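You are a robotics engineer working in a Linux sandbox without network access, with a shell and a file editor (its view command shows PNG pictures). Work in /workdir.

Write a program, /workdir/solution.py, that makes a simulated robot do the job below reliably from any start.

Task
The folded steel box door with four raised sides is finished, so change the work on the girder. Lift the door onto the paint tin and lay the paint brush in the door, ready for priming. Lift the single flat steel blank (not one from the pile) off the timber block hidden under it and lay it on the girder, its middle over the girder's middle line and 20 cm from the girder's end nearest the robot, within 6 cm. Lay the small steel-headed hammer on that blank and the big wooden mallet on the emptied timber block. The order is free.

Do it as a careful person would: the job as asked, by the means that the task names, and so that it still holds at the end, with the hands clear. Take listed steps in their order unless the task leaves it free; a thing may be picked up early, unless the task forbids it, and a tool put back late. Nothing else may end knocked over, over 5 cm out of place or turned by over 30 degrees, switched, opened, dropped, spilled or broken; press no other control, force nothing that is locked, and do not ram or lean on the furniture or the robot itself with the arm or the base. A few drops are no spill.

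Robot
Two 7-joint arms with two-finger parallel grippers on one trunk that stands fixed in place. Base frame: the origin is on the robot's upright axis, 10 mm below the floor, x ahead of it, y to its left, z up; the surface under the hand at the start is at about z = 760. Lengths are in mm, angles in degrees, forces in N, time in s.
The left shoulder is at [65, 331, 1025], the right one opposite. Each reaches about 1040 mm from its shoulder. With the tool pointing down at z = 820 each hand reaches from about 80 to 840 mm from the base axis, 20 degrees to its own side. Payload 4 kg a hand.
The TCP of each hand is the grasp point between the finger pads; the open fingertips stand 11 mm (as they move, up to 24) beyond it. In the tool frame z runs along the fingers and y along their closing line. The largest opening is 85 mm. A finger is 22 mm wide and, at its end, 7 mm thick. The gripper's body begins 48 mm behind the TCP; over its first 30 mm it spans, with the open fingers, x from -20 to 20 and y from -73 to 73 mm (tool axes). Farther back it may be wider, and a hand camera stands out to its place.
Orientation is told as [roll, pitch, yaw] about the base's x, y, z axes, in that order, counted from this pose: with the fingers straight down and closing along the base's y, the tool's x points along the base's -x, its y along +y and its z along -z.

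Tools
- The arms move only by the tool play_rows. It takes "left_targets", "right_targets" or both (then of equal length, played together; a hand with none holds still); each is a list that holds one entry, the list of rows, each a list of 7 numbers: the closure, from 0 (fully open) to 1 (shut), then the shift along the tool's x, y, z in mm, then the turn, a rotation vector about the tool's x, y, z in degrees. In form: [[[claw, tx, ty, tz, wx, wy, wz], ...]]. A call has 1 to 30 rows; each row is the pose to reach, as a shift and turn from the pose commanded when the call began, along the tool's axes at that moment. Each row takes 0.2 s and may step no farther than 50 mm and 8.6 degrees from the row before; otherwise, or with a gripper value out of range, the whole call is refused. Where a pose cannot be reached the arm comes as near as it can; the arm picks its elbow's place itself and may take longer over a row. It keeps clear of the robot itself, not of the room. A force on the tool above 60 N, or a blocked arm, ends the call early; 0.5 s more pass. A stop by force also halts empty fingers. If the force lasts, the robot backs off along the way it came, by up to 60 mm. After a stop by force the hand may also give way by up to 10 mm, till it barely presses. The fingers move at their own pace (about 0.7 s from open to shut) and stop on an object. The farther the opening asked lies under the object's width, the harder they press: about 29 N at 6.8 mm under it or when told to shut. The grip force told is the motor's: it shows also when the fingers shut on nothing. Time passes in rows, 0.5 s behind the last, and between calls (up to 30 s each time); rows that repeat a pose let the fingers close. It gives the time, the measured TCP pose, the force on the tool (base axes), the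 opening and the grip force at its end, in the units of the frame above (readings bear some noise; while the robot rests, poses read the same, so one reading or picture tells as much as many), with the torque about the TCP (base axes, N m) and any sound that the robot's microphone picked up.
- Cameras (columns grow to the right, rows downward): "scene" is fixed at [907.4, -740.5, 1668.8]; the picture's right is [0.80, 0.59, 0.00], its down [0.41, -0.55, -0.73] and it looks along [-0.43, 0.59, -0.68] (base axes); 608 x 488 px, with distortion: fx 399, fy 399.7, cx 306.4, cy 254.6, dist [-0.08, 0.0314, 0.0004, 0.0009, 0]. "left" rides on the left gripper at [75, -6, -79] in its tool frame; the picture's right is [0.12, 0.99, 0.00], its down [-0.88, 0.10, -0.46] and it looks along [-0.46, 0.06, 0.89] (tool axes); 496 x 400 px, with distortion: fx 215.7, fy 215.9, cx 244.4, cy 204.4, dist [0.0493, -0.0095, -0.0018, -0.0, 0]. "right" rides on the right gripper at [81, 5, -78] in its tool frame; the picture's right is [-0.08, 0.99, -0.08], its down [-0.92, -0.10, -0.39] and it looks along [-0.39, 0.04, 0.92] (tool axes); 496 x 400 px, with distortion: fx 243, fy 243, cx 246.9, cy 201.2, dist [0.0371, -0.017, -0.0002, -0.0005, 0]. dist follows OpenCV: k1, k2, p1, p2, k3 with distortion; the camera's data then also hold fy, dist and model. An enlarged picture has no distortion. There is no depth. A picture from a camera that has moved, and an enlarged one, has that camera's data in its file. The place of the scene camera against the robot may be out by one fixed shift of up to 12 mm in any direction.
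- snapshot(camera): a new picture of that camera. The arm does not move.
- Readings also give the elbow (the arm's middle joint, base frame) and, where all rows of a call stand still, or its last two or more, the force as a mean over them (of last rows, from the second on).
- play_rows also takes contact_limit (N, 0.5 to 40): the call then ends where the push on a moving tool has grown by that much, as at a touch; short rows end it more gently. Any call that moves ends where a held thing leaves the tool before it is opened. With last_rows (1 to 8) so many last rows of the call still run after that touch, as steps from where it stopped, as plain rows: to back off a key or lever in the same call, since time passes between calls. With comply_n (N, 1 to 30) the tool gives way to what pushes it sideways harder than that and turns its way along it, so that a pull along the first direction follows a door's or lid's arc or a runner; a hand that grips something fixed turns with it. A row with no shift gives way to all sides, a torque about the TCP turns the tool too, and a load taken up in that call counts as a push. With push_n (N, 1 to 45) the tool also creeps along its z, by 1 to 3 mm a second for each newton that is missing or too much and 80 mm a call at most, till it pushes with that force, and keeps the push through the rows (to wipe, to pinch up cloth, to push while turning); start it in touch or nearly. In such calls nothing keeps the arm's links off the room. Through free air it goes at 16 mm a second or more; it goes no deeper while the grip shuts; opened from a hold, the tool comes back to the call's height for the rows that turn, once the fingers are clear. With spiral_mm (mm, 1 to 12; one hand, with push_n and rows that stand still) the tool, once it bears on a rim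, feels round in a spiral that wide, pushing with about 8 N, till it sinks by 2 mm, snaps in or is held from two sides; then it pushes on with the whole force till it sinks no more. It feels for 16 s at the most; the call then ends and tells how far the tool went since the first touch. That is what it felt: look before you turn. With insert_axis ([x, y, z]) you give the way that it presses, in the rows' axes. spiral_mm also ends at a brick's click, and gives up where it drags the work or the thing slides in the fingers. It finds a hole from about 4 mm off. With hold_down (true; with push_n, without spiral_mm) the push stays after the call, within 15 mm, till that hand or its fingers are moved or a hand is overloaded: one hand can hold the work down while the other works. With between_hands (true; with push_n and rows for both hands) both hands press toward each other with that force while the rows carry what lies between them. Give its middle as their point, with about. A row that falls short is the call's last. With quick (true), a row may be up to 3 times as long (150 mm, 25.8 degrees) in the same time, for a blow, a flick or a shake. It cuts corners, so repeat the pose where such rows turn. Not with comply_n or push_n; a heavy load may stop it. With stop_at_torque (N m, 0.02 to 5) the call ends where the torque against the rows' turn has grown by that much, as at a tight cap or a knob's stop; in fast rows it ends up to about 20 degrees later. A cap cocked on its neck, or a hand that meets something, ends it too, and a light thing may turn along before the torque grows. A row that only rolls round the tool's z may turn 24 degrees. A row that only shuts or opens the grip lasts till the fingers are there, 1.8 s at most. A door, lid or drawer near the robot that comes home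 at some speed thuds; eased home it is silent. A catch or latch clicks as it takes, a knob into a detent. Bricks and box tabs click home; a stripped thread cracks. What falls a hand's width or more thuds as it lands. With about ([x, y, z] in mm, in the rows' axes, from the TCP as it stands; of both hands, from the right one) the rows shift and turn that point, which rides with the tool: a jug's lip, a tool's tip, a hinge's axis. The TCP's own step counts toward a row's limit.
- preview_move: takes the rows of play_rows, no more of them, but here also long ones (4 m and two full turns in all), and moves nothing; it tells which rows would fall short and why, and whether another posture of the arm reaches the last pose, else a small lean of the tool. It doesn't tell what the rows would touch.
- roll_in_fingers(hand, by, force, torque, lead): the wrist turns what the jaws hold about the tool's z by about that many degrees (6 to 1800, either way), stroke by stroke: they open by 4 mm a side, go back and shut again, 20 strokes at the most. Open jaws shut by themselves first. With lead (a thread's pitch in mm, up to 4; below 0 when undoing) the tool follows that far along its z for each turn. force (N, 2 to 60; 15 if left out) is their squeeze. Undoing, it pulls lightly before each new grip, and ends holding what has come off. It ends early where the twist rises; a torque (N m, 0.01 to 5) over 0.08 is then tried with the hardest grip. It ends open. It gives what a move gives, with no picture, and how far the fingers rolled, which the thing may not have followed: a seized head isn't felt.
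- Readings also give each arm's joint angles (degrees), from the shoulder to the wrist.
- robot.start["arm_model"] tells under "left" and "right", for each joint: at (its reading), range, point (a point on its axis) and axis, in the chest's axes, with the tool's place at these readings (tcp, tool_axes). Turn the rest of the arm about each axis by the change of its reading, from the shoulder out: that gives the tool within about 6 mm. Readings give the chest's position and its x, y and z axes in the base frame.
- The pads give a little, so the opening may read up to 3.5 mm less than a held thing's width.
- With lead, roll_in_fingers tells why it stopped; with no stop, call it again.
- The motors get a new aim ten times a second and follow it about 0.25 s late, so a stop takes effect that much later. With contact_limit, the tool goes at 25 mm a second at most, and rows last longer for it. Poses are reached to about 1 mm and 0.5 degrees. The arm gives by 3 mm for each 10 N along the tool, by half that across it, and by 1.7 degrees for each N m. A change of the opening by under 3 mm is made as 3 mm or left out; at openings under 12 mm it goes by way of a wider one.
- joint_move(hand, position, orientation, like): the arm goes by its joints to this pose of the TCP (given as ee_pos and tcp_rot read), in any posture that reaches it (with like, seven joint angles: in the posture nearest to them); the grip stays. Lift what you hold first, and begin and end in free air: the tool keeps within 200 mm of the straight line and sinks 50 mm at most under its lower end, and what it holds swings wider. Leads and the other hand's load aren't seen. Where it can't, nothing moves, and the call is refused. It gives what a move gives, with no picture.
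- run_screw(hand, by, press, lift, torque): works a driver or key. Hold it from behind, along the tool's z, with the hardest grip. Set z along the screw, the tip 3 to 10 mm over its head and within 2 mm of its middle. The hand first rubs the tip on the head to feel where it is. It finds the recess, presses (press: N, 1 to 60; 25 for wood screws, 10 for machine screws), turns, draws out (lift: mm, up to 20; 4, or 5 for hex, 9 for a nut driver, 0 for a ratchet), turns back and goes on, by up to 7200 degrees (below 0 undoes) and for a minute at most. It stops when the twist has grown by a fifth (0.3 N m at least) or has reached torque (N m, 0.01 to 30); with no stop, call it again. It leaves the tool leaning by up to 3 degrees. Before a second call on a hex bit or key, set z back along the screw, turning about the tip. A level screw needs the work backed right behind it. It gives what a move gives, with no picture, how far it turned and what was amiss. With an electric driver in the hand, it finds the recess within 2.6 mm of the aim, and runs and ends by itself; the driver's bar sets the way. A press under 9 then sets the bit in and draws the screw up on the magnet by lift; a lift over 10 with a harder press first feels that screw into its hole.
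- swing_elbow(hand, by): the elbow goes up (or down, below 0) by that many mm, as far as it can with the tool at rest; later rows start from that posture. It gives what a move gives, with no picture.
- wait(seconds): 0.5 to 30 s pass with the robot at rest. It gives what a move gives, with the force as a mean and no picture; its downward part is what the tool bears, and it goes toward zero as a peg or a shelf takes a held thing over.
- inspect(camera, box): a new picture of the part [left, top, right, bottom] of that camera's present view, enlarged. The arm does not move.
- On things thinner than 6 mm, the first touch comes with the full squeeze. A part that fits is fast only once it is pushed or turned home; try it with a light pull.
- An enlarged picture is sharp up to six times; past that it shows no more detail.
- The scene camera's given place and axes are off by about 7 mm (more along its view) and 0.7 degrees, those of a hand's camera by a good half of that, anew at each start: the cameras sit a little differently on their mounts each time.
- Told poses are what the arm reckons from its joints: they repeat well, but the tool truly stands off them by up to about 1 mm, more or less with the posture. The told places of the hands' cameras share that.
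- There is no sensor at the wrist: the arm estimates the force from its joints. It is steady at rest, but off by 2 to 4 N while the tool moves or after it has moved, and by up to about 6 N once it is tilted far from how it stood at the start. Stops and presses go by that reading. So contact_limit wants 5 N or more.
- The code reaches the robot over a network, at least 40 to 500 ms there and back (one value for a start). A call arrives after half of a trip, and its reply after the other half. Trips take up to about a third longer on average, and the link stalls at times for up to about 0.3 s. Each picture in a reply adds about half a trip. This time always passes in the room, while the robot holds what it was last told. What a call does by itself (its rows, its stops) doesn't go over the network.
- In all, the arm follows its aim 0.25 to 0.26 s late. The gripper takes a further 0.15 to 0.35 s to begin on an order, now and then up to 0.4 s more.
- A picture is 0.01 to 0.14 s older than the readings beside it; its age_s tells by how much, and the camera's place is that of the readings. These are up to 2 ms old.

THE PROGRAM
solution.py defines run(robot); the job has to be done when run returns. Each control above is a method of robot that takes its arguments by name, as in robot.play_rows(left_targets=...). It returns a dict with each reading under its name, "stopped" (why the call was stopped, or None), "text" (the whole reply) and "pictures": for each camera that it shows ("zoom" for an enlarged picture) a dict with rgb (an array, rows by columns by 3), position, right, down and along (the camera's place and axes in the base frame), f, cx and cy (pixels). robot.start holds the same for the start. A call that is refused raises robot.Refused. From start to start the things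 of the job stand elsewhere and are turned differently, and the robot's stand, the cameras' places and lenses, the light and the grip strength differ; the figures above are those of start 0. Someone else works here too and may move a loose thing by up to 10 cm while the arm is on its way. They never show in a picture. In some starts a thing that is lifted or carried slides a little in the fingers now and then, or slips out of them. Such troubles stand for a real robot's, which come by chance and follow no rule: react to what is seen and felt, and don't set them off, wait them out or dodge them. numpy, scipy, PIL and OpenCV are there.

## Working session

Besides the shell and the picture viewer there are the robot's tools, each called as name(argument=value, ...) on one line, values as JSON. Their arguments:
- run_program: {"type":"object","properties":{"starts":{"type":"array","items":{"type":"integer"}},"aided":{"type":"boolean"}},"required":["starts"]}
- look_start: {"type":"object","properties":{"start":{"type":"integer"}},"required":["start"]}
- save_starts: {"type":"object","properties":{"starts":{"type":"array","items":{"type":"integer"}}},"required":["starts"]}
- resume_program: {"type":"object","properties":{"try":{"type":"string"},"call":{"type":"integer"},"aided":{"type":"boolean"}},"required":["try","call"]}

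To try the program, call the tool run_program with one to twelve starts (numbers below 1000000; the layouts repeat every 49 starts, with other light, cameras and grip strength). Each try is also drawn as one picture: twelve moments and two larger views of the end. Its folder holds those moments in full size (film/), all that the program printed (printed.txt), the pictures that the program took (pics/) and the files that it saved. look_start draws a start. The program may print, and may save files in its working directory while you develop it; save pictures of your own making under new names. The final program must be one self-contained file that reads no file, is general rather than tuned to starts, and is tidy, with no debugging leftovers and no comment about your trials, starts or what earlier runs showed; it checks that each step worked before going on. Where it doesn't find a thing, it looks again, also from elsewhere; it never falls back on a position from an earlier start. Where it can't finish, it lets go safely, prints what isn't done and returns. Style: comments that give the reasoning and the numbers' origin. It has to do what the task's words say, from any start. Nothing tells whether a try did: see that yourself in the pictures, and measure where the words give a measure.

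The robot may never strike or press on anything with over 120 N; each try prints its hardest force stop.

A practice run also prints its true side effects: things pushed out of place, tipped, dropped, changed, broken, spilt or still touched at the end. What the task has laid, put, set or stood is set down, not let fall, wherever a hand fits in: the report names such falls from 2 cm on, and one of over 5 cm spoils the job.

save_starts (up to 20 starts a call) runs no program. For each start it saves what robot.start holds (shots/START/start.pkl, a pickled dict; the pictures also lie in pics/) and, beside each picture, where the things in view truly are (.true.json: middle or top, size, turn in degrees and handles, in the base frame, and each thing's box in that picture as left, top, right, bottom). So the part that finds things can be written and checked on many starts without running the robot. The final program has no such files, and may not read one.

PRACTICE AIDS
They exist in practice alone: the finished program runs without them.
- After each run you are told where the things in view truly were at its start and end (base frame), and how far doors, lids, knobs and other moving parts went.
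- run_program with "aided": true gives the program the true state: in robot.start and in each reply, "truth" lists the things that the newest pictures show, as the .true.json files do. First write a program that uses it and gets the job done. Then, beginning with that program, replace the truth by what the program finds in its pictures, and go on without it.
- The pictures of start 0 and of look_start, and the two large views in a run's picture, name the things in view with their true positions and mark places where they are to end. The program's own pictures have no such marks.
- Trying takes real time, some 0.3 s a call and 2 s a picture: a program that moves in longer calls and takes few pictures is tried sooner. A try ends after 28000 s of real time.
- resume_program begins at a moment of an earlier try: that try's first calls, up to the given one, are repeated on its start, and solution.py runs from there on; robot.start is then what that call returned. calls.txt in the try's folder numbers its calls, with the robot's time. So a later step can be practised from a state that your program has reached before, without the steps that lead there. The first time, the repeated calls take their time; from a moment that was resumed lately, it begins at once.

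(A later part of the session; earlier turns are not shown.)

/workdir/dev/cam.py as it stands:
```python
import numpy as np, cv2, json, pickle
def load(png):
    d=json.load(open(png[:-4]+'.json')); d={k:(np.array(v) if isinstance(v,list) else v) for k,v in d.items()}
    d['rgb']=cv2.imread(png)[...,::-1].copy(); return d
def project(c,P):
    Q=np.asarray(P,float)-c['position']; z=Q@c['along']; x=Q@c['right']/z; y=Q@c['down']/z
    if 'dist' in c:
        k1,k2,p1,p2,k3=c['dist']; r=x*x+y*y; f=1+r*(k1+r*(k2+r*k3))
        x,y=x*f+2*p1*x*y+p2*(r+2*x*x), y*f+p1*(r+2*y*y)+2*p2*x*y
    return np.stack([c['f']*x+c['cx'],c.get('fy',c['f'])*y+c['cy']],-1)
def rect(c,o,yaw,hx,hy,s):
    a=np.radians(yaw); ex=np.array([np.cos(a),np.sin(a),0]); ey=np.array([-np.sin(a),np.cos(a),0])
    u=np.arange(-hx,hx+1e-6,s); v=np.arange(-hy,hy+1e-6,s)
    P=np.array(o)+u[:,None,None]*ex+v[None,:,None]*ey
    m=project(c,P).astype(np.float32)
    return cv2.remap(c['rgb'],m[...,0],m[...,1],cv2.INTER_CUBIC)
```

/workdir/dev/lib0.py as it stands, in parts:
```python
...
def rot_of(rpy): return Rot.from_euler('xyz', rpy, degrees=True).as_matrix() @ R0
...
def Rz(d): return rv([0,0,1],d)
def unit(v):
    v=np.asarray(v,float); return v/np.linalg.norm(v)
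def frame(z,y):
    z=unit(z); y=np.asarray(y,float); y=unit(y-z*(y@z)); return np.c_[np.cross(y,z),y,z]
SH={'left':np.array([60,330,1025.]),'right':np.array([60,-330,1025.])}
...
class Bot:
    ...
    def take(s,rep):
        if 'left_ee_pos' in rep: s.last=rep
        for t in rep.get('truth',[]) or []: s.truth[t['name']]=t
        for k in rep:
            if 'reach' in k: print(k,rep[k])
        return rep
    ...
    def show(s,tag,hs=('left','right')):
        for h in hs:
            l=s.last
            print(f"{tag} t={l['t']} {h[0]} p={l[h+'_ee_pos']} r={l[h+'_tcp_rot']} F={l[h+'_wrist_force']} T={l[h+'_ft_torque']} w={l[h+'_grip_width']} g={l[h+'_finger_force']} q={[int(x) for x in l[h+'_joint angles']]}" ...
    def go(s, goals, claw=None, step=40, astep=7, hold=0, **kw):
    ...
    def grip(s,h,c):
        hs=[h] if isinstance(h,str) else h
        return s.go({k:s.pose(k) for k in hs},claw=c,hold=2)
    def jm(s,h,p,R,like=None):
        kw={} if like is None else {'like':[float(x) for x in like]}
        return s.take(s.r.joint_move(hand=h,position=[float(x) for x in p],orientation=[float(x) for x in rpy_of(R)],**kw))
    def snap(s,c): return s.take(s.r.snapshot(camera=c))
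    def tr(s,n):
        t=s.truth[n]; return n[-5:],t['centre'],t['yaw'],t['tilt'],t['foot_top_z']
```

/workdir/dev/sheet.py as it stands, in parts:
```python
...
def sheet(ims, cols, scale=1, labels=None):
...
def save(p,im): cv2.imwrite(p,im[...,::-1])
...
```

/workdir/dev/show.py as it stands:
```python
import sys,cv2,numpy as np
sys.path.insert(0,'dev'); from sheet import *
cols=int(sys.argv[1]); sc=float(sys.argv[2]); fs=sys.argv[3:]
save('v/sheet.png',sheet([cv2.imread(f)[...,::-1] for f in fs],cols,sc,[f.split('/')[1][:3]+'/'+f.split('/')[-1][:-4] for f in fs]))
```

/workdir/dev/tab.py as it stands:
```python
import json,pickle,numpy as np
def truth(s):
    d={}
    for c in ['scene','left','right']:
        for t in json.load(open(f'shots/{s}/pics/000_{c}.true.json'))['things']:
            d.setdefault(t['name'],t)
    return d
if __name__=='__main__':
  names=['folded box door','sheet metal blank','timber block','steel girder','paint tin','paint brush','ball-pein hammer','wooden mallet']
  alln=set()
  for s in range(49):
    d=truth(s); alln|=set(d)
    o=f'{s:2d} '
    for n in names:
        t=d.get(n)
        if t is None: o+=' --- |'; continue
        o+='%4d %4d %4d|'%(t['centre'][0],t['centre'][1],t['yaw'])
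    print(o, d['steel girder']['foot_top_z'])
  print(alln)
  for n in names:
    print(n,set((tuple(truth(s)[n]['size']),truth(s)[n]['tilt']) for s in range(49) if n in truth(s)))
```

View /workdir/v/sheet.png

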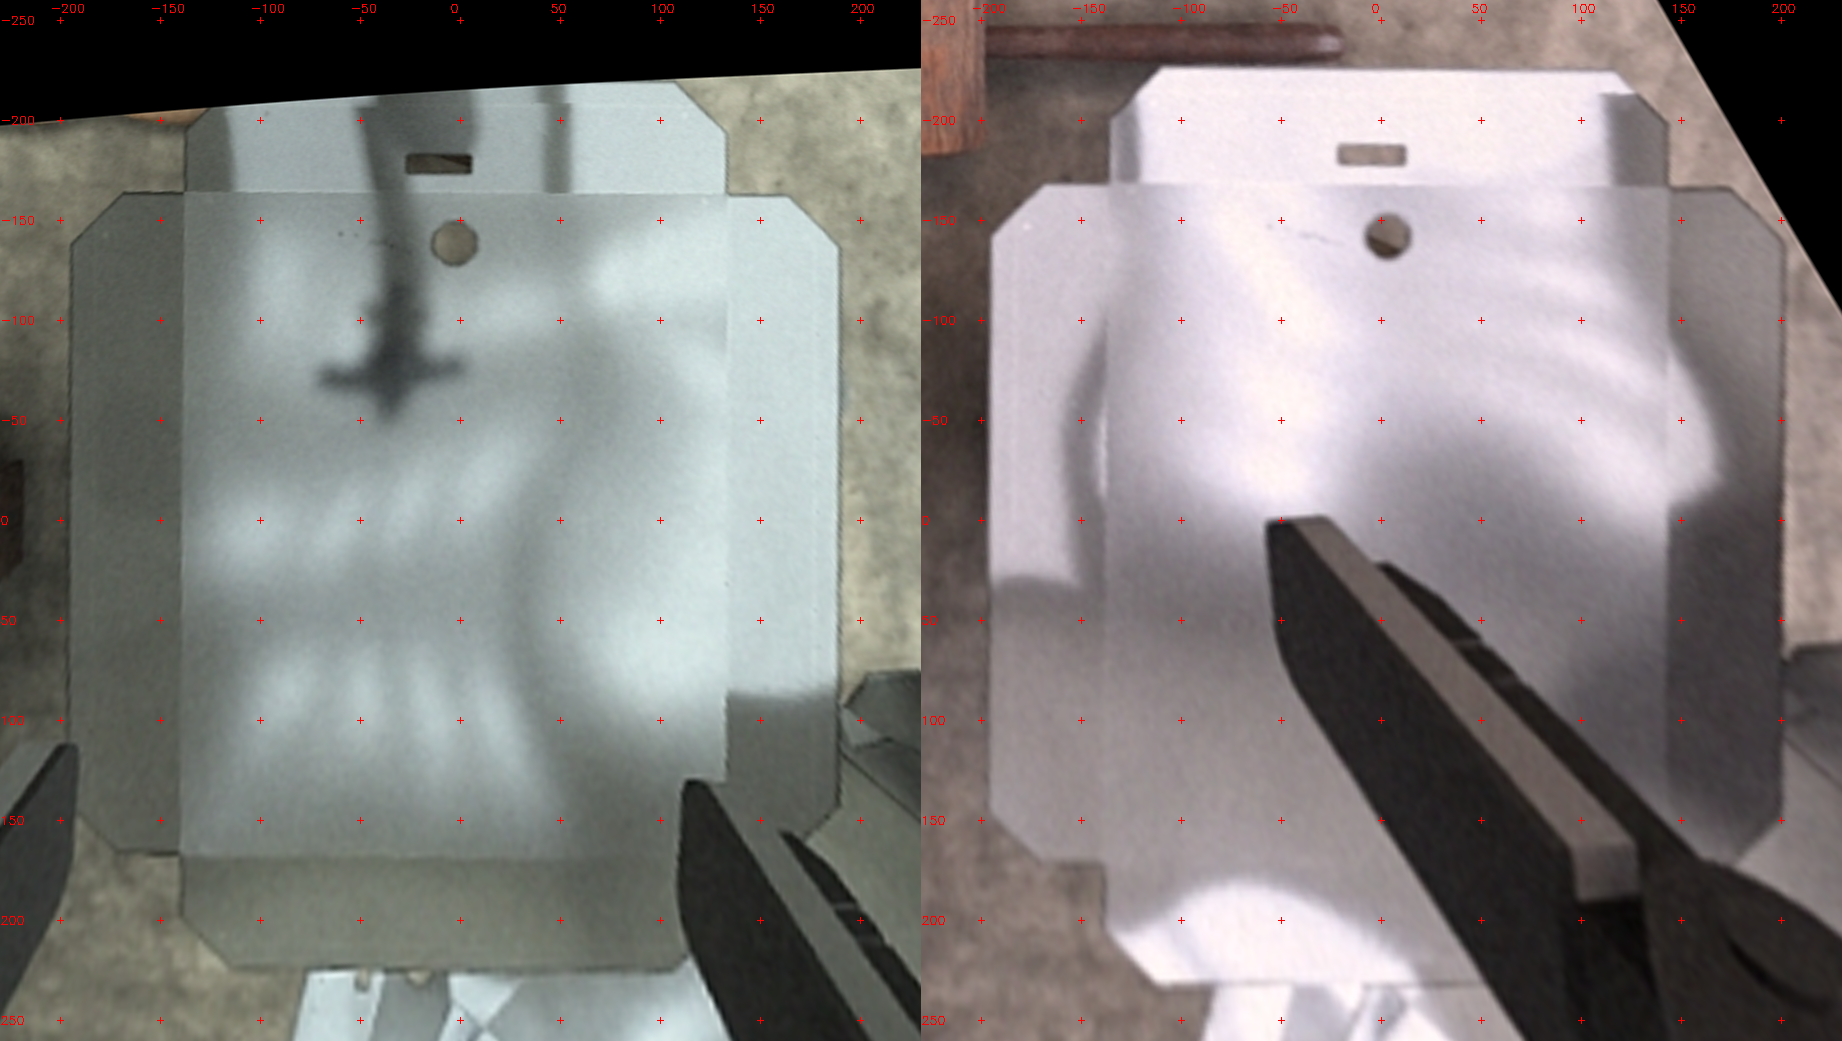

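```bash
cd /workdir; cat > dev/reach1.py <<'E'
import sys; sys.path.insert(0,'dev')
from lib0 import *; from tab import truth
A,B,L=420.8,314.4,309.5
PSI=np.radians(np.arange(-80,81,10))
def margin(h,p,z):
    """p,z: (...,3). margin in mm-ish"""
    W=p-L*z-SH[h]; d=np.linalg.norm(W,axis=-1,keepdims=True); n=W/d
    al=(d*d+A*A-B*B)/(2*d); r=np.sqrt(np.maximum(A*A-al*al,0))
    up=np.array([0,0,1.])-n*n[...,2:]; up/=np.linalg.norm(up,axis=-1,keepdims=True); sd=np.cross(n,up)
    E=(al*n)[...,None,:]+r[...,None]*(np.cos(PSI)[:,None]*up[...,None,:]+np.sin(PSI)[:,None]*sd[...,None,:])
    f=W[...,None,:]-E; f/=np.linalg.norm(f,axis=-1,keepdims=True)
    q6=np.degrees(np.arccos(np.clip((f*z[...,None,:]).sum(-1),-1,1)))
    m6=np.where(E[...,2]>0,117-q6,-99).max(-1)
    return np.minimum(np.minimum(735-d[...,0],d[...,0]-245),m6*4)
if __name__=='__main__':
  S=np.arange(-135,136,15.);TH=np.radians(np.arange(-20,56,5.))
  s,th=np.meshgrid(S,TH,indexing='ij')
  zt=np.stack([np.sin(th),0*th,-np.cos(th)],-1)
  for st in range(49):
    d=truth(st); c=np.array(d['folded box door']['centre']); y0=d['folded box door']['yaw']+90
    tin=np.array(d['paint tin']['centre'])+[0,0,80]
    out=[]
    for short in (0,50,100):
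      best=(-999,)
      u=unit((SH['left']-tin)*[1,1,0]); goal=tin+u*short
      for y1 in range(-60,31,5):
        ms={}
        for h,sg in(('left',1),('right',-1)):
            p=np.stack([s,0*s+sg*138,0*s+30],-1); m=np.full(s.shape,999.)
            for t,dz in((0,0),(0,50),(.5,60),(1,70),(1,0)):
                G=Rz(y0+(y1-y0)*t); m=np.minimum(m,margin(h,p@G.T+c+(goal-c)*t+[0,0,dz],zt@G.T))
            ms[h]=m
        ml=ms['left'].max(1); mr=ms['right'].max(1)
        M=np.minimum(ml[:,None],mr[None]); M[np.abs(S[:,None]+S[None])>90]=-999
        i,j=np.unravel_index(M.argmax(),M.shape)
        if M[i,j]>best[0]: best=(int(M[i,j]),y1,int(S[i]),int(np.degrees(TH[ms['left'][i].argmax()])),int(S[j]),int(np.degrees(TH[ms['right'][j].argmax()])))
      out.append(best)
    if out[0][0]<40: print(st,out)
E
python3 dev/reach1.py
```

```text
1 [(-36, -30, -135, 55, 45, 55), (12, -30, -135, 55, 45, 55), (60, -30, -135, 55, 45, 55)]
7 [(-9, -30, -135, 55, 45, 55), (38, -30, -135, 55, 45, 55), (87, -30, -135, 55, 45, 50)]
9 [(12, -25, -135, 55, 45, 55), (60, -25, -135, 55, 45, 55), (104, -20, -135, 55, 45, 55)]
12 [(-42, -30, -135, 55, 45, 55), (6, -30, -135, 55, 45, 55), (54, -30, -135, 55, 45, 55)]
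21 [(29, -30, -135, 55, 45, 55), (78, -30, -135, 55, 45, 55), (126, -30, -135, 55, 45, 55)]
22 [(39, -20, -135, 55, 45, 55), (88, -20, -135, 55, 45, 55), (112, -15, -135, 50, 45, 55)]
25 [(25, -30, -135, 55, 45, 55), (69, -25, -135, 55, 45, 55), (90, -25, -105, 55, 15, 45)]
28 [(-46, -40, -135, 55, 45, 55), (2, -35, -135, 55, 45, 50), (51, -35, -135, 55, 45, 45)]
33 [(26, -40, -135, 55, 45, 50), (75, -40, -135, 55, 45, 45), (109, -35, -120, 55, 30, 40)]
34 [(24, -30, -135, 55, 45, 55), (44, -20, -135, 50, 45, 50), (66, -20, -135, 45, 45, 50)]
45 [(21, -35, -120, 55, 30, 40), (49, -30, -120, 50, 30, 40), (72, -30, -120, 45, 30, 35)]
48 [(28, -25, -135, 55, 45, 55), (77, -25, -135, 55, 45, 55), (125, -25, -135, 55, 45, 50)]
```

```bash
cd /workdir; cat > dev/e3.py <<'E'
def hz(a,side):
    z=np.array([np.cos(np.radians(a)),np.sin(np.radians(a)),0]); return frame(z,[0,0,side])
def run(robot):
    b=Bot(robot)
    B=b.truth['sheet metal blank']
    c=np.array(B['centre']); yaw=B['yaw']+90; G=Rz(yaw)
    Rs={'left':hz(yaw-25,1),'right':hz(yaw+15,-1)}
    e={'left':c+G@[-169,165,0],'right':c+G@[-169,-162,0]}
    at=lambda d,dz=0:{h:(e[h]+Rs[h][:,2]*d+[0,0,dz],Rs[h]) for h in e}
    for h in e:
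        b.jm(h,*at(-40,120)[h])
    b.go(at(-40),claw=0.7); b.show('pre')
    b.snap('scene'); b.snap('left'); b.snap('right')
    for d in (20,45,62):
        b.go(at(d),step=10,contact_limit=8); b.show(f'in{d}')
        b.grip(['left','right'],1)
        b.go(at(d,120),step=6); b.show('up')
        b.snap('left'); b.snap('right'); b.take(robot.inspect(camera='scene',box=[300,80,560,280])); print(b.tr('sheet metal blank'))
        b.go(at(d),step=6)
        b.grip(['left','right'],0.7)
    b.go(at(-40))
E
cat dev/lib0.py dev/e3.py > solution.py
```

```text
(no output)
```

run_program(starts=[4], aided=true)

```text
start 4: the program ran to its end; ended at 69 s after 31 calls; force stops 0; side effects: none; picture: runs/006_start4/film.png
truly, at the start (base frame, mm): folded box door middle [756.0, -63.0, 925.0], turned -92.0 degrees; paint tin middle [769.0, -494.0, 826.0], turned -3.0 degrees; paint brush middle [368.0, -140.0, 756.0], turned 115.0 degrees; sheet metal blank middle [668.0, 319.0, 925.0], turned -92.0 degrees; steel girder middle [1391.0, -79.0, 836.0], turned -92.0 degrees; ball-pein hammer middle [417.0, -490.0, 759.0], turned -146.0 degrees; wooden mallet middle [291.0, 238.0, 779.0], turned -93.0 degrees; timber block middle [668.0, 319.0, 836.0], turned -92.0 degrees; lock end hem of the folded box door middle [588.0, -58.0, 965.0], turned to 172.0 degrees (shut 0.0, open 90.0); lock end flange of the folded box door middle [588.0, -58.0, 948.0], turned to 90.0 degrees (shut 0.0, open 90.0); lock end hem of the seventh blank middle [448.0, 326.0, 925.0], turned to 0.0 degrees (shut 0.0, open 90.0); lock end flange of the seventh blank middle [477.0, 325.0, 925.0], turned to 0.0 degrees (shut 0.0, open 90.0); right side hem of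 the seventh blank middle [662.0, 129.0, 925.0], turned to 0.0 degrees (shut 0.0, open 90.0); right side flange of the seventh blank middle [663.0, 158.0, 925.0], turned to 0.0 degrees (shut 0.0, open 90.0); right side hem of the folded box door middle [752.0, -201.0, 965.0], turned to 172.0 degrees (shut 0.0, open 90.0); right side flange of the folded box door middle [752.0, -201.0, 948.0], turned to 90.0 degrees (shut 0.0, open 90.0)
truly, at the end (base frame, mm): folded box door middle [756.0, -63.0, 925.0], turned -92.0 degrees; paint tin middle [769.0, -494.0, 826.0], turned -3.0 degrees; paint brush middle [368.0, -140.0, 756.0], turned 115.0 degrees; sheet metal blank middle [685.0, 320.0, 925.0], turned -92.0 degrees; steel girder middle [1391.0, -79.0, 836.0], turned -92.0 degrees; ball-pein hammer middle [417.0, -490.0, 759.0], turned -146.0 degrees; wooden mallet middle [291.0, 238.0, 779.0], turned -93.0 degrees; timber block middle [668.0, 319.0, 836.0], turned -92.0 degrees; lock end hem of the seventh blank middle [464.0, 328.0, 925.0], turned to -0.0 degrees (shut 0.0, open 90.0); lock end flange of the seventh blank middle [494.0, 327.0, 925.0], turned to -0.0 degrees (shut 0.0, open 90.0); left side hem of the seventh blank middle [693.0, 510.0, 925.0], turned to -0.0 degrees (shut 0.0, open 90.0); left side flange of the seventh blank middle [691.0, 481.0, 925.0], turned to 0.0 degrees (shut 0.0, open 90.0); right side flange of the seventh blank middle [679.0, 158.0, 925.0], turned to 0.0 degrees (shut 0.0, open 90.0); right side hem of the seventh blank middle [677.0, 129.0, 925.0], turned to -0.0 degrees (shut 0.0, open 90.0); lock end flange of the folded box door middle [588.0, -58.0, 948.0], turned to 90.0 degrees (shut 0.0, open 90.0); lock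 end hem of the folded box door middle [588.0, -58.0, 965.0], turned to 172.0 degrees (shut 0.0, open 90.0)
truly, parts that move: lock end hem of the folded box door turns from 0 (shut) to 90 (open) degrees: 172 at the start, 172 to 172 on the way, 172 at the end; lock end flange of the folded box door turns from 0 (shut) to 90 (open) degrees: 90 at the start, 90 to 90 on the way, 90 at the end; lock end hem of the seventh blank turns from 0 (shut) to 90 (open) degrees: 0 at the start, 0 to 0 on the way, -0 at the end; lock end flange of the seventh blank turns from 0 (shut) to 90 (open) degrees: 0 at the start, 0 to 0 on the way, -0 at the end; right side hem of the seventh blank turns from 0 (shut) to 90 (open) degrees: 0 at the start, 0 to 0 on the way, -0 at the end; right side flange of the seventh blank turns from 0 (shut) to 90 (open) degrees: 0 at the start, 0 to 0 on the way, 0 at the end; right side hem of the folded box door turns from 0 (shut) to 90 (open) degrees: 172 at the start, 172 to 172 on the way, 172 at the end; right side flange of the folded box door turns from 0 (shut) to 90 (open) degrees: 90 at the start, 90 to 90 on the way, 90 at the end
pre t=13.0 l p=[469.1, 507.7, 925.4] r=[90.1, 0.2, -116.9] F=[2.9, -5.5, -0.6] T=[-0.02, -0.2, 0.51] w=25.4 g=0.0 q=[-65, 59, 2, 123, -86, 91, 93]
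pre t=13.0 r p=[454.9, 154.4, 925.8] r=[-90.0, -0.2, 103.1] F=[-0.1, 0.6, -0.6] T=[0.26, -0.14, 0.14] w=26.1 g=0.1 q=[85, 60, 12, 109, 111, 76, 95]
in20 t=17.8 l p=[522.6, 481.5, 924.9] r=[89.9, -0.3, -117.0] F=[3.6, -5.0, -1.7] T=[-0.05, -0.36, 0.42] w=25.4 g=0.0 q=[-58, 59, -1, 123, -95, 88, 92]
in20 t=17.8 r p=[513.4, 167.0, 924.6] r=[-90.0, -0.2, 103.1] F=[-1.1, 1.8, -1.3] T=[0.2, -0.26, -0.14] w=26.1 g=0.1 q=[80, 61, 14, 103, 116, 71, 97]
up t=25.0 l p=[523.2, 481.1, 1045.3] r=[89.9, -0.3, -116.8] F=[3.4, -3.7, -6.0] T=[-0.18, 0.46, 0.51] w=2.7 g=16.0 q=[-59, 39, -2, 126, -95, 87, 75]
up t=25.0 r p=[513.4, 167.4, 1044.6] r=[-89.7, -0.1, 102.8] F=[-1.0, -1.6, -7.5] T=[0.51, 0.02, 0.15] w=2.7 g=15.7 q=[81, 46, 16, 105, 115, 65, 110]
('blank', [669.0, 319.0, 1036.0], -92.0, 3, [1026.0, 1047.0])
in45 t=35.4 l p=[545.5, 469.1, 924.9] r=[90.2, 0.2, -117.3] F=[3.9, -6.3, -1.3] T=[-0.04, -0.26, 0.53] w=26.1 g=0.1 q=[-55, 59, -3, 122, -98, 87, 92]
in45 t=35.4 r p=[537.9, 172.7, 925.2] r=[-90.0, 0.1, 103.0] F=[-1.4, 2.9, -1.5] T=[0.22, -0.28, -0.23] w=26.1 g=0.1 q=[78, 62, 15, 100, 118, 69, 98]
up t=42.5 l p=[544.8, 469.3, 1044.9] r=[89.7, -0.1, -116.8] F=[3.7, -5.3, -6.7] T=[-0.08, 0.16, 0.08] w=1.6 g=15.1 q=[-56, 39, -4, 125, -98, 84, 75]
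up t=42.5 r p=[537.3, 173.0, 1044.6] r=[-90.1, 0.0, 103.1] F=[0.6, 1.9, -6.0] T=[0.34, 0.17, -0.15] w=1.6 g=15.2 q=[79, 47, 17, 102, 117, 63, 110]
('blank', [668.0, 319.0, 1041.0], -92.0, 2, [1036.0, 1046.0])
in62 t=52.3 l p=[559.6, 462.8, 925.2] r=[90.0, 0.4, -117.3] F=[3.2, -3.1, -0.9] T=[0.01, -0.17, 0.31] w=26.1 g=0.0 q=[-54, 59, -4, 121, -100, 86, 92]
in62 t=52.3 r p=[553.0, 176.7, 924.5] r=[-90.2, 0.0, 103.4] F=[-2.6, 1.7, -1.5] T=[0.09, -0.4, -0.04] w=26.1 g=0.0 q=[76, 63, 16, 99, 120, 68, 98]
up t=59.4 l p=[560.6, 462.2, 1044.6] r=[90.3, -0.1, -117.1] F=[4.1, -7.4, -5.0] T=[0.15, 0.41, 0.64] w=2.0 g=16.0 q=[-54, 40, -5, 124, -101, 83, 75]
up t=59.4 r p=[554.3, 177.8, 1044.5] r=[-89.9, -0.1, 103.1] F=[-2.5, 2.6, -5.7] T=[0.13, 0.25, 0.05] w=1.6 g=15.2 q=[77, 48, 17, 100, 118, 61, 110]
('blank', [685.0, 320.0, 1041.0], -92.0, 1, [1037.0, 1046.0])
```

```bash
cd /workdir
ls runs/006_start4/pics/*.png | tr '\n' ' '; P=runs/006_start4/pics; python3 dev/show.py 3 1 $P/00[4-6]_*.png $P/01[7-9]_*.png
```

```text
runs/006_start4/pics/000_left.png runs/006_start4/pics/000_right.png runs/006_start4/pics/000_scene.png runs/006_start4/pics/006_scene.png runs/006_start4/pics/007_left.png runs/006_start4/pics/008_right.png runs/006_start4/pics/014_left.png runs/006_start4/pics/015_right.png runs/006_start4/pics/016_zoom.png runs/006_start4/pics/025_left.png runs/006_start4/pics/026_right.png runs/006_start4/pics/027_zoom.png runs/006_start4/pics/036_left.png runs/006_start4/pics/037_right.png runs/006_start4/pics/038_zoom.png [ WARN:0@0.018] global loadsave.cpp:275 findDecoder imread_('runs/006_start4/pics/01[7-9]_*.png'): can't open/read file: check file path/integrity
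Traceback (most recent call last):
  File "/workdir/dev/show.py", line 4, in <module>
    save('v/sheet.png',sheet([cv2.imread(f)[...,::-1] for f in fs],cols,sc,[f.split('/')[1][:3]+'/'+f.split('/')[-1][:-4] for f in fs]))
                              ~~~~~~~~~~~~~^^^^^^^^^^
TypeError: 'NoneType' object is not subscriptable
```

View /workdir/v/sheet.png

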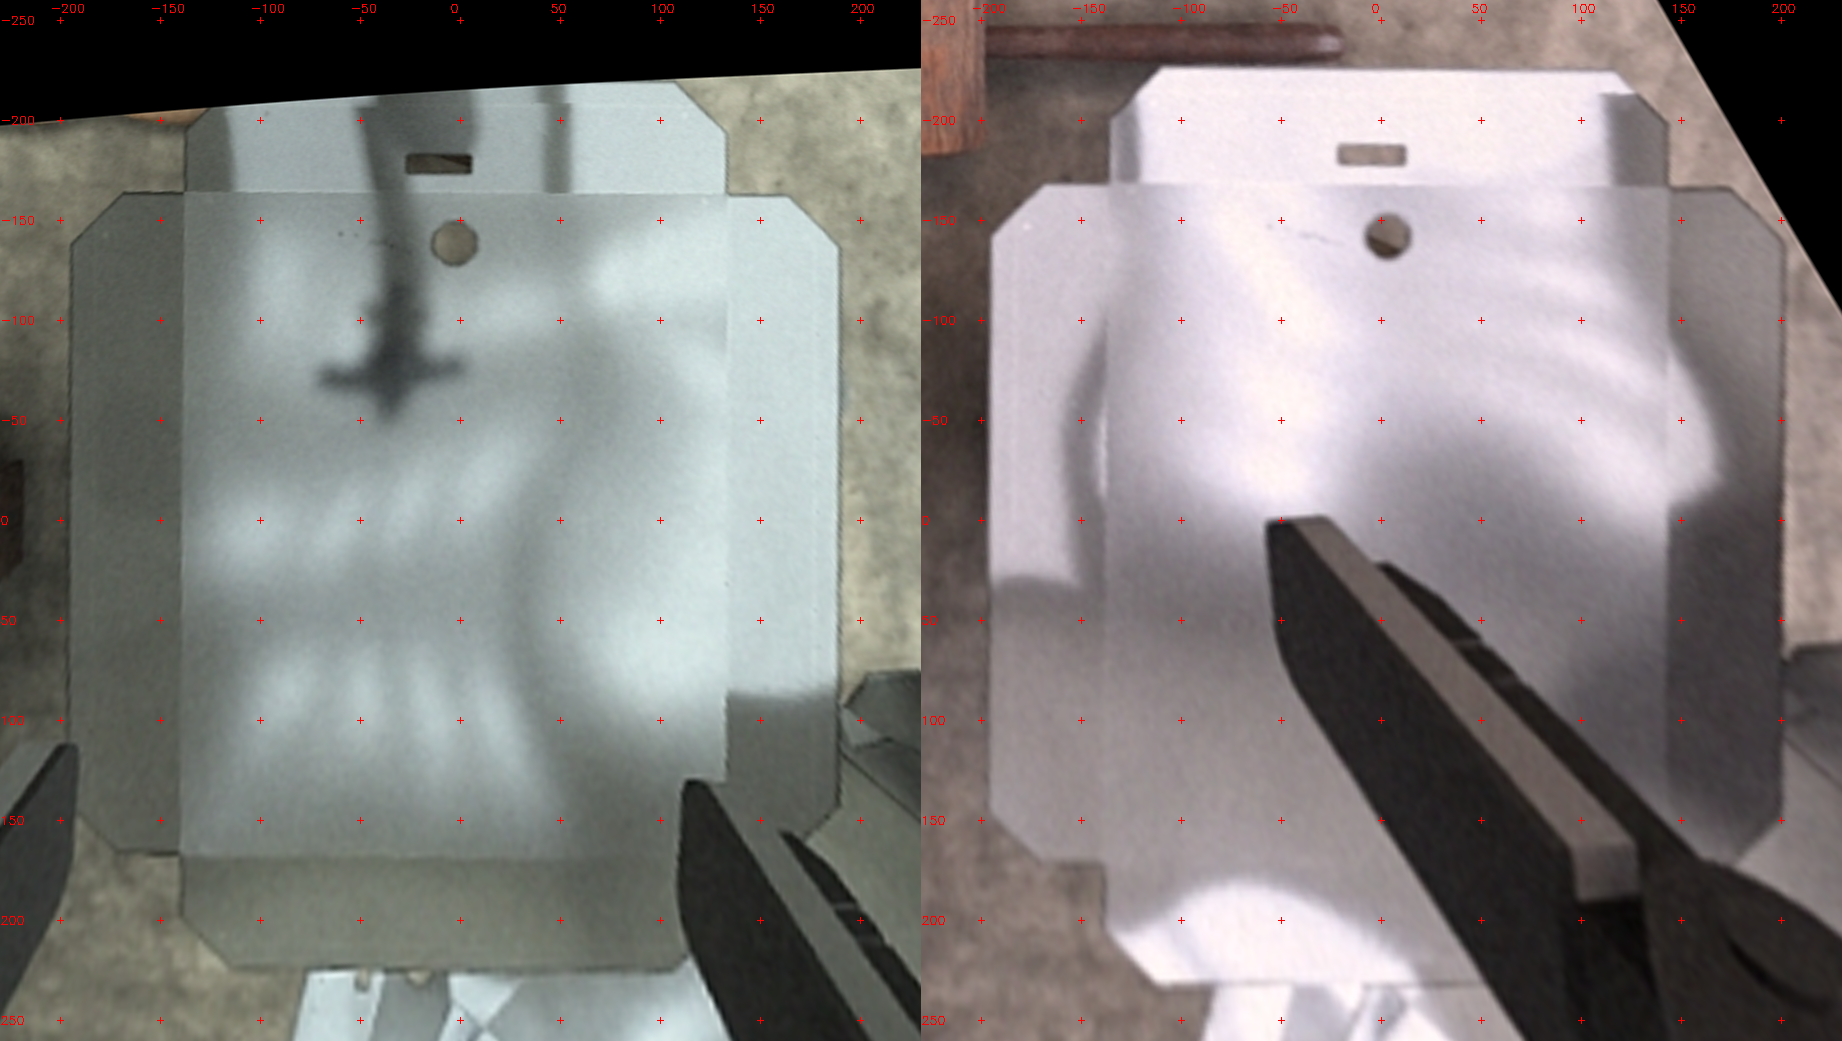

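```bash
cd /workdir; P=runs/006_start4/pics; python3 dev/show.py 3 1 $P/00[6-8]_*.png $P/02[5-7]_*.png && echo ok
```

```text
ok
```

View /workdir/v/sheet.png

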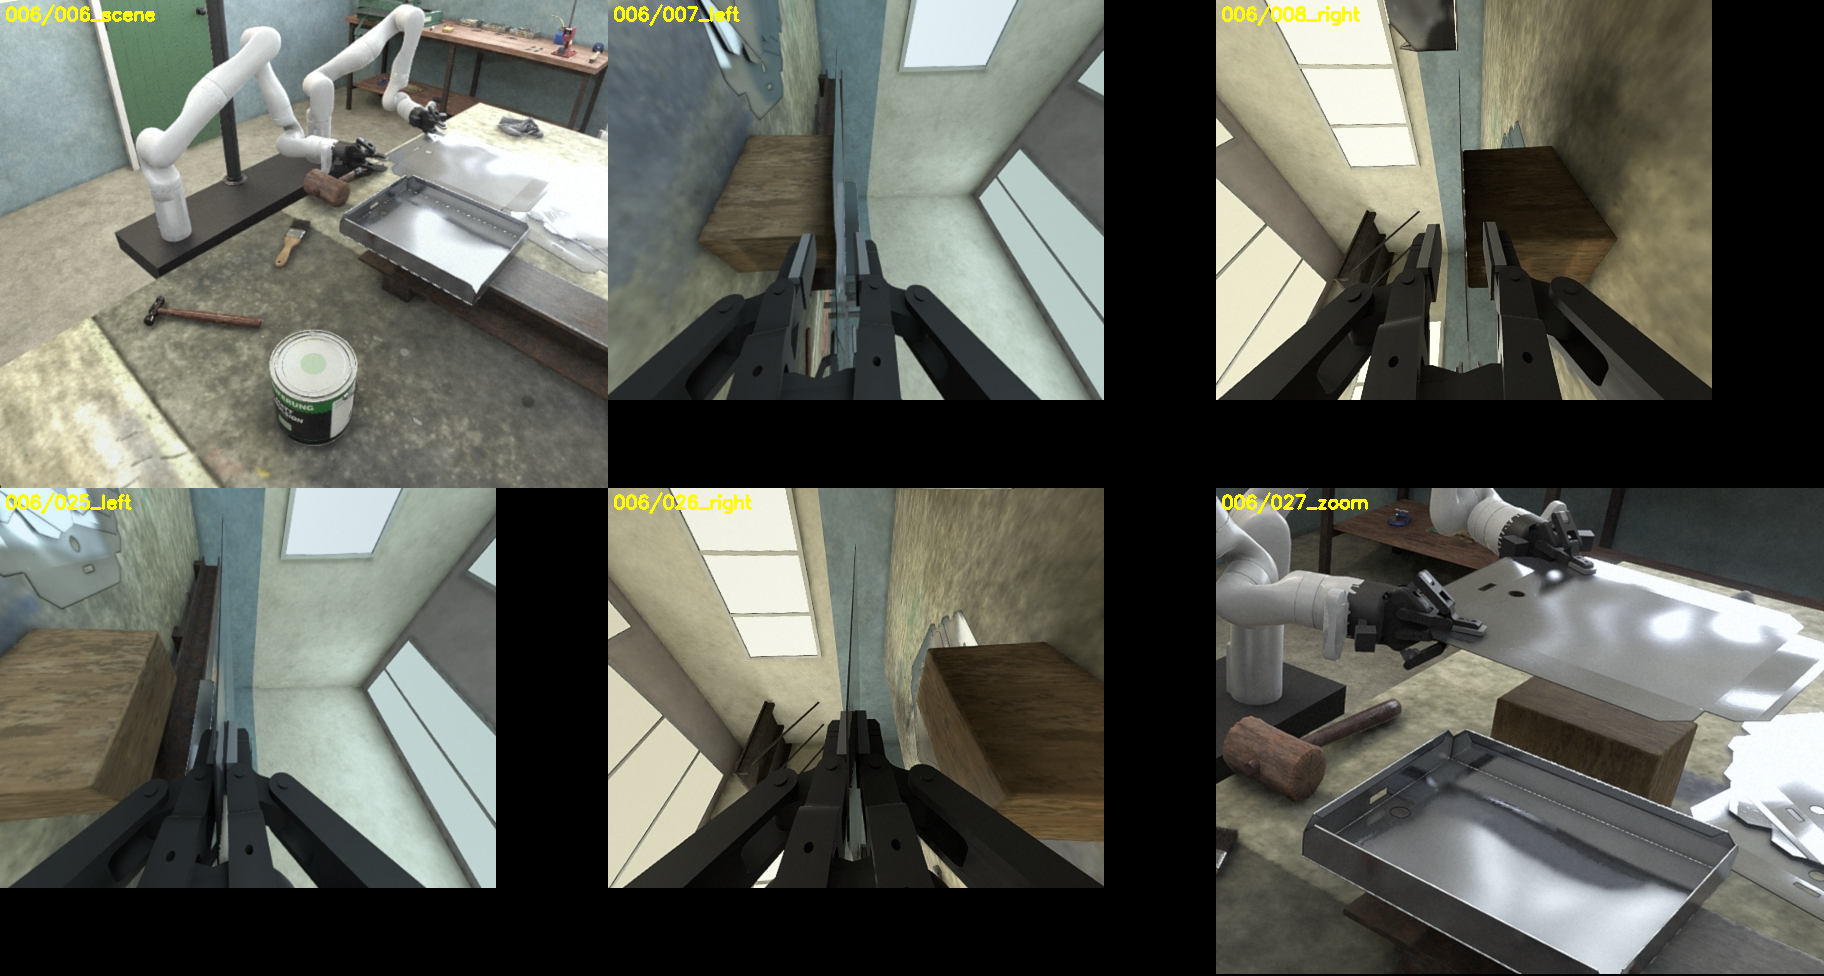

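```bash
cd /workdir; cat > dev/t2.py <<'E'
import sys; sys.path.insert(0,'dev')
from cam import *; from sheet import *; from lib0 import *
ims=[]
for f,p,r in (('runs/004_start0/pics/019_zoom.png',[650.8,-0.4,1028.2],[-0.1,-20.2,3.1]),('runs/006_start4/pics/027_zoom.png',[537.3,173,1044.6],[-90.1,0,103.1]),('runs/006_start4/pics/027_zoom.png',[544.8,469.3,1044.9],[89.7,-0.1,-116.8])):
    c=load(f); R=rot_of(r)
    z=np.arange(-250,50,.5); x=np.arange(-130,130,.5)
    P=np.array(p)+z[:,None,None]*R[:,2]+x[None,:,None]*R[:,0]
    m=project(c,P).astype(np.float32); im=cv2.remap(c['rgb'],m[...,0],m[...,1],cv2.INTER_CUBIC)
    im=(255*(im/255.)**0.6).astype(np.uint8)
    print((c['position']-p)@R)
    for k in range(-250,50,25):
        cv2.putText(im,str(k),(0,2*(k+250)+4),0,0.4,(255,0,0))
        for j in range(-125,126,25): cv2.drawMarker(im,(2*(j+130),2*(k+250)),(255,0,0),0,5); cv2.putText(im,str(j),(2*(j+130)-10,595),0,0.4,(255,0,0))
    ims.append(im)
save('v/sheet.png',sheet(ims,3))
E
python3 dev/t2.py
```

```text
[-424.1 -753.8 -525.2]
[1081.8 -471.5  289.3]
[-913.6  475.6 1039.7]
```

View /workdir/v/sheet.png

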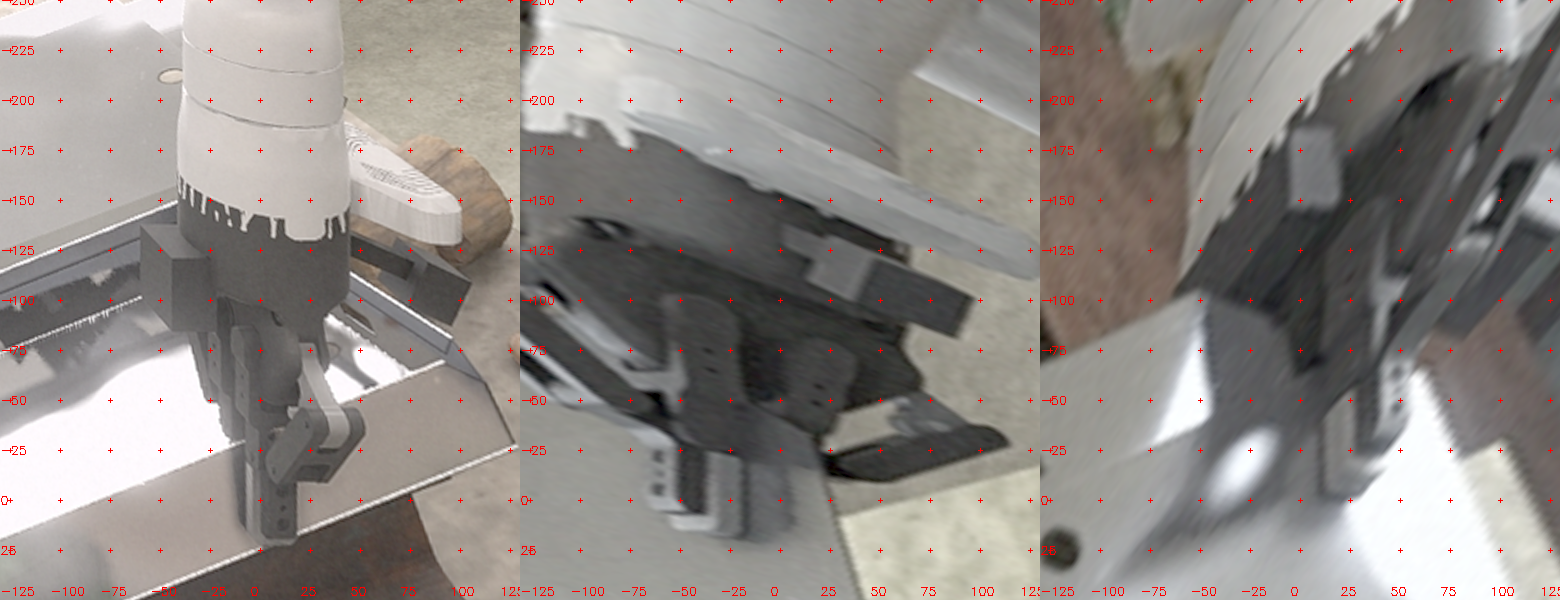

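```bash
cd /workdir
cat > dev/t3.py <<'E'
import sys; sys.path.insert(0,'dev')
from cam import *; from sheet import *; from tab import truth
rows=[]
for name,hx,hy in(('paint brush',130,45),('ball-pein hammer',155,60),('wooden mallet',200,90)):
  ims=[]
  for s in range(49):
    t=truth(s)[name]
    for cam in('right','left'):
        c=load(f'shots/{s}/pics/000_{cam}.png'); a=np.radians(t['yaw']); e=np.array([np.cos(a),np.sin(a),0])*hx
        m=project(c,np.array([t['centre']+e,t['centre']-e]))
        if (m>10).all() and (m[:,0]<486).all() and (m[:,1]<215).all():
            z=t['centre'][2]+(8 if hx==200 else 0)
            ims.append(rect(c,t['centre'][:2]+[z],t['yaw'],hx,hy,.5)); break
  print(len(ims))
  n=int(1800/ims[0].shape[1]); im=sheet(ims[:n],n)
  if hx==200: im=im
  rows.append(im)
  for k in range(-200,201,20):
    if abs(k)<=hx: cv2.putText(im,str(k),(0,2*(k+hx)+4),0,0.35,(255,255,0)); cv2.line(im,(28,2*(k+hx)),(36,2*(k+hx)),(255,255,0))
o=np.zeros((sum(r.shape[0] for r in rows),1810,3),np.uint8);y=0
for r in rows: o[y:y+r.shape[0],:r.shape[1]]=r; y+=r.shape[0]
save('v/sheet.png',o)
E
python3 dev/t3.py
```

```text
46
25
36
```

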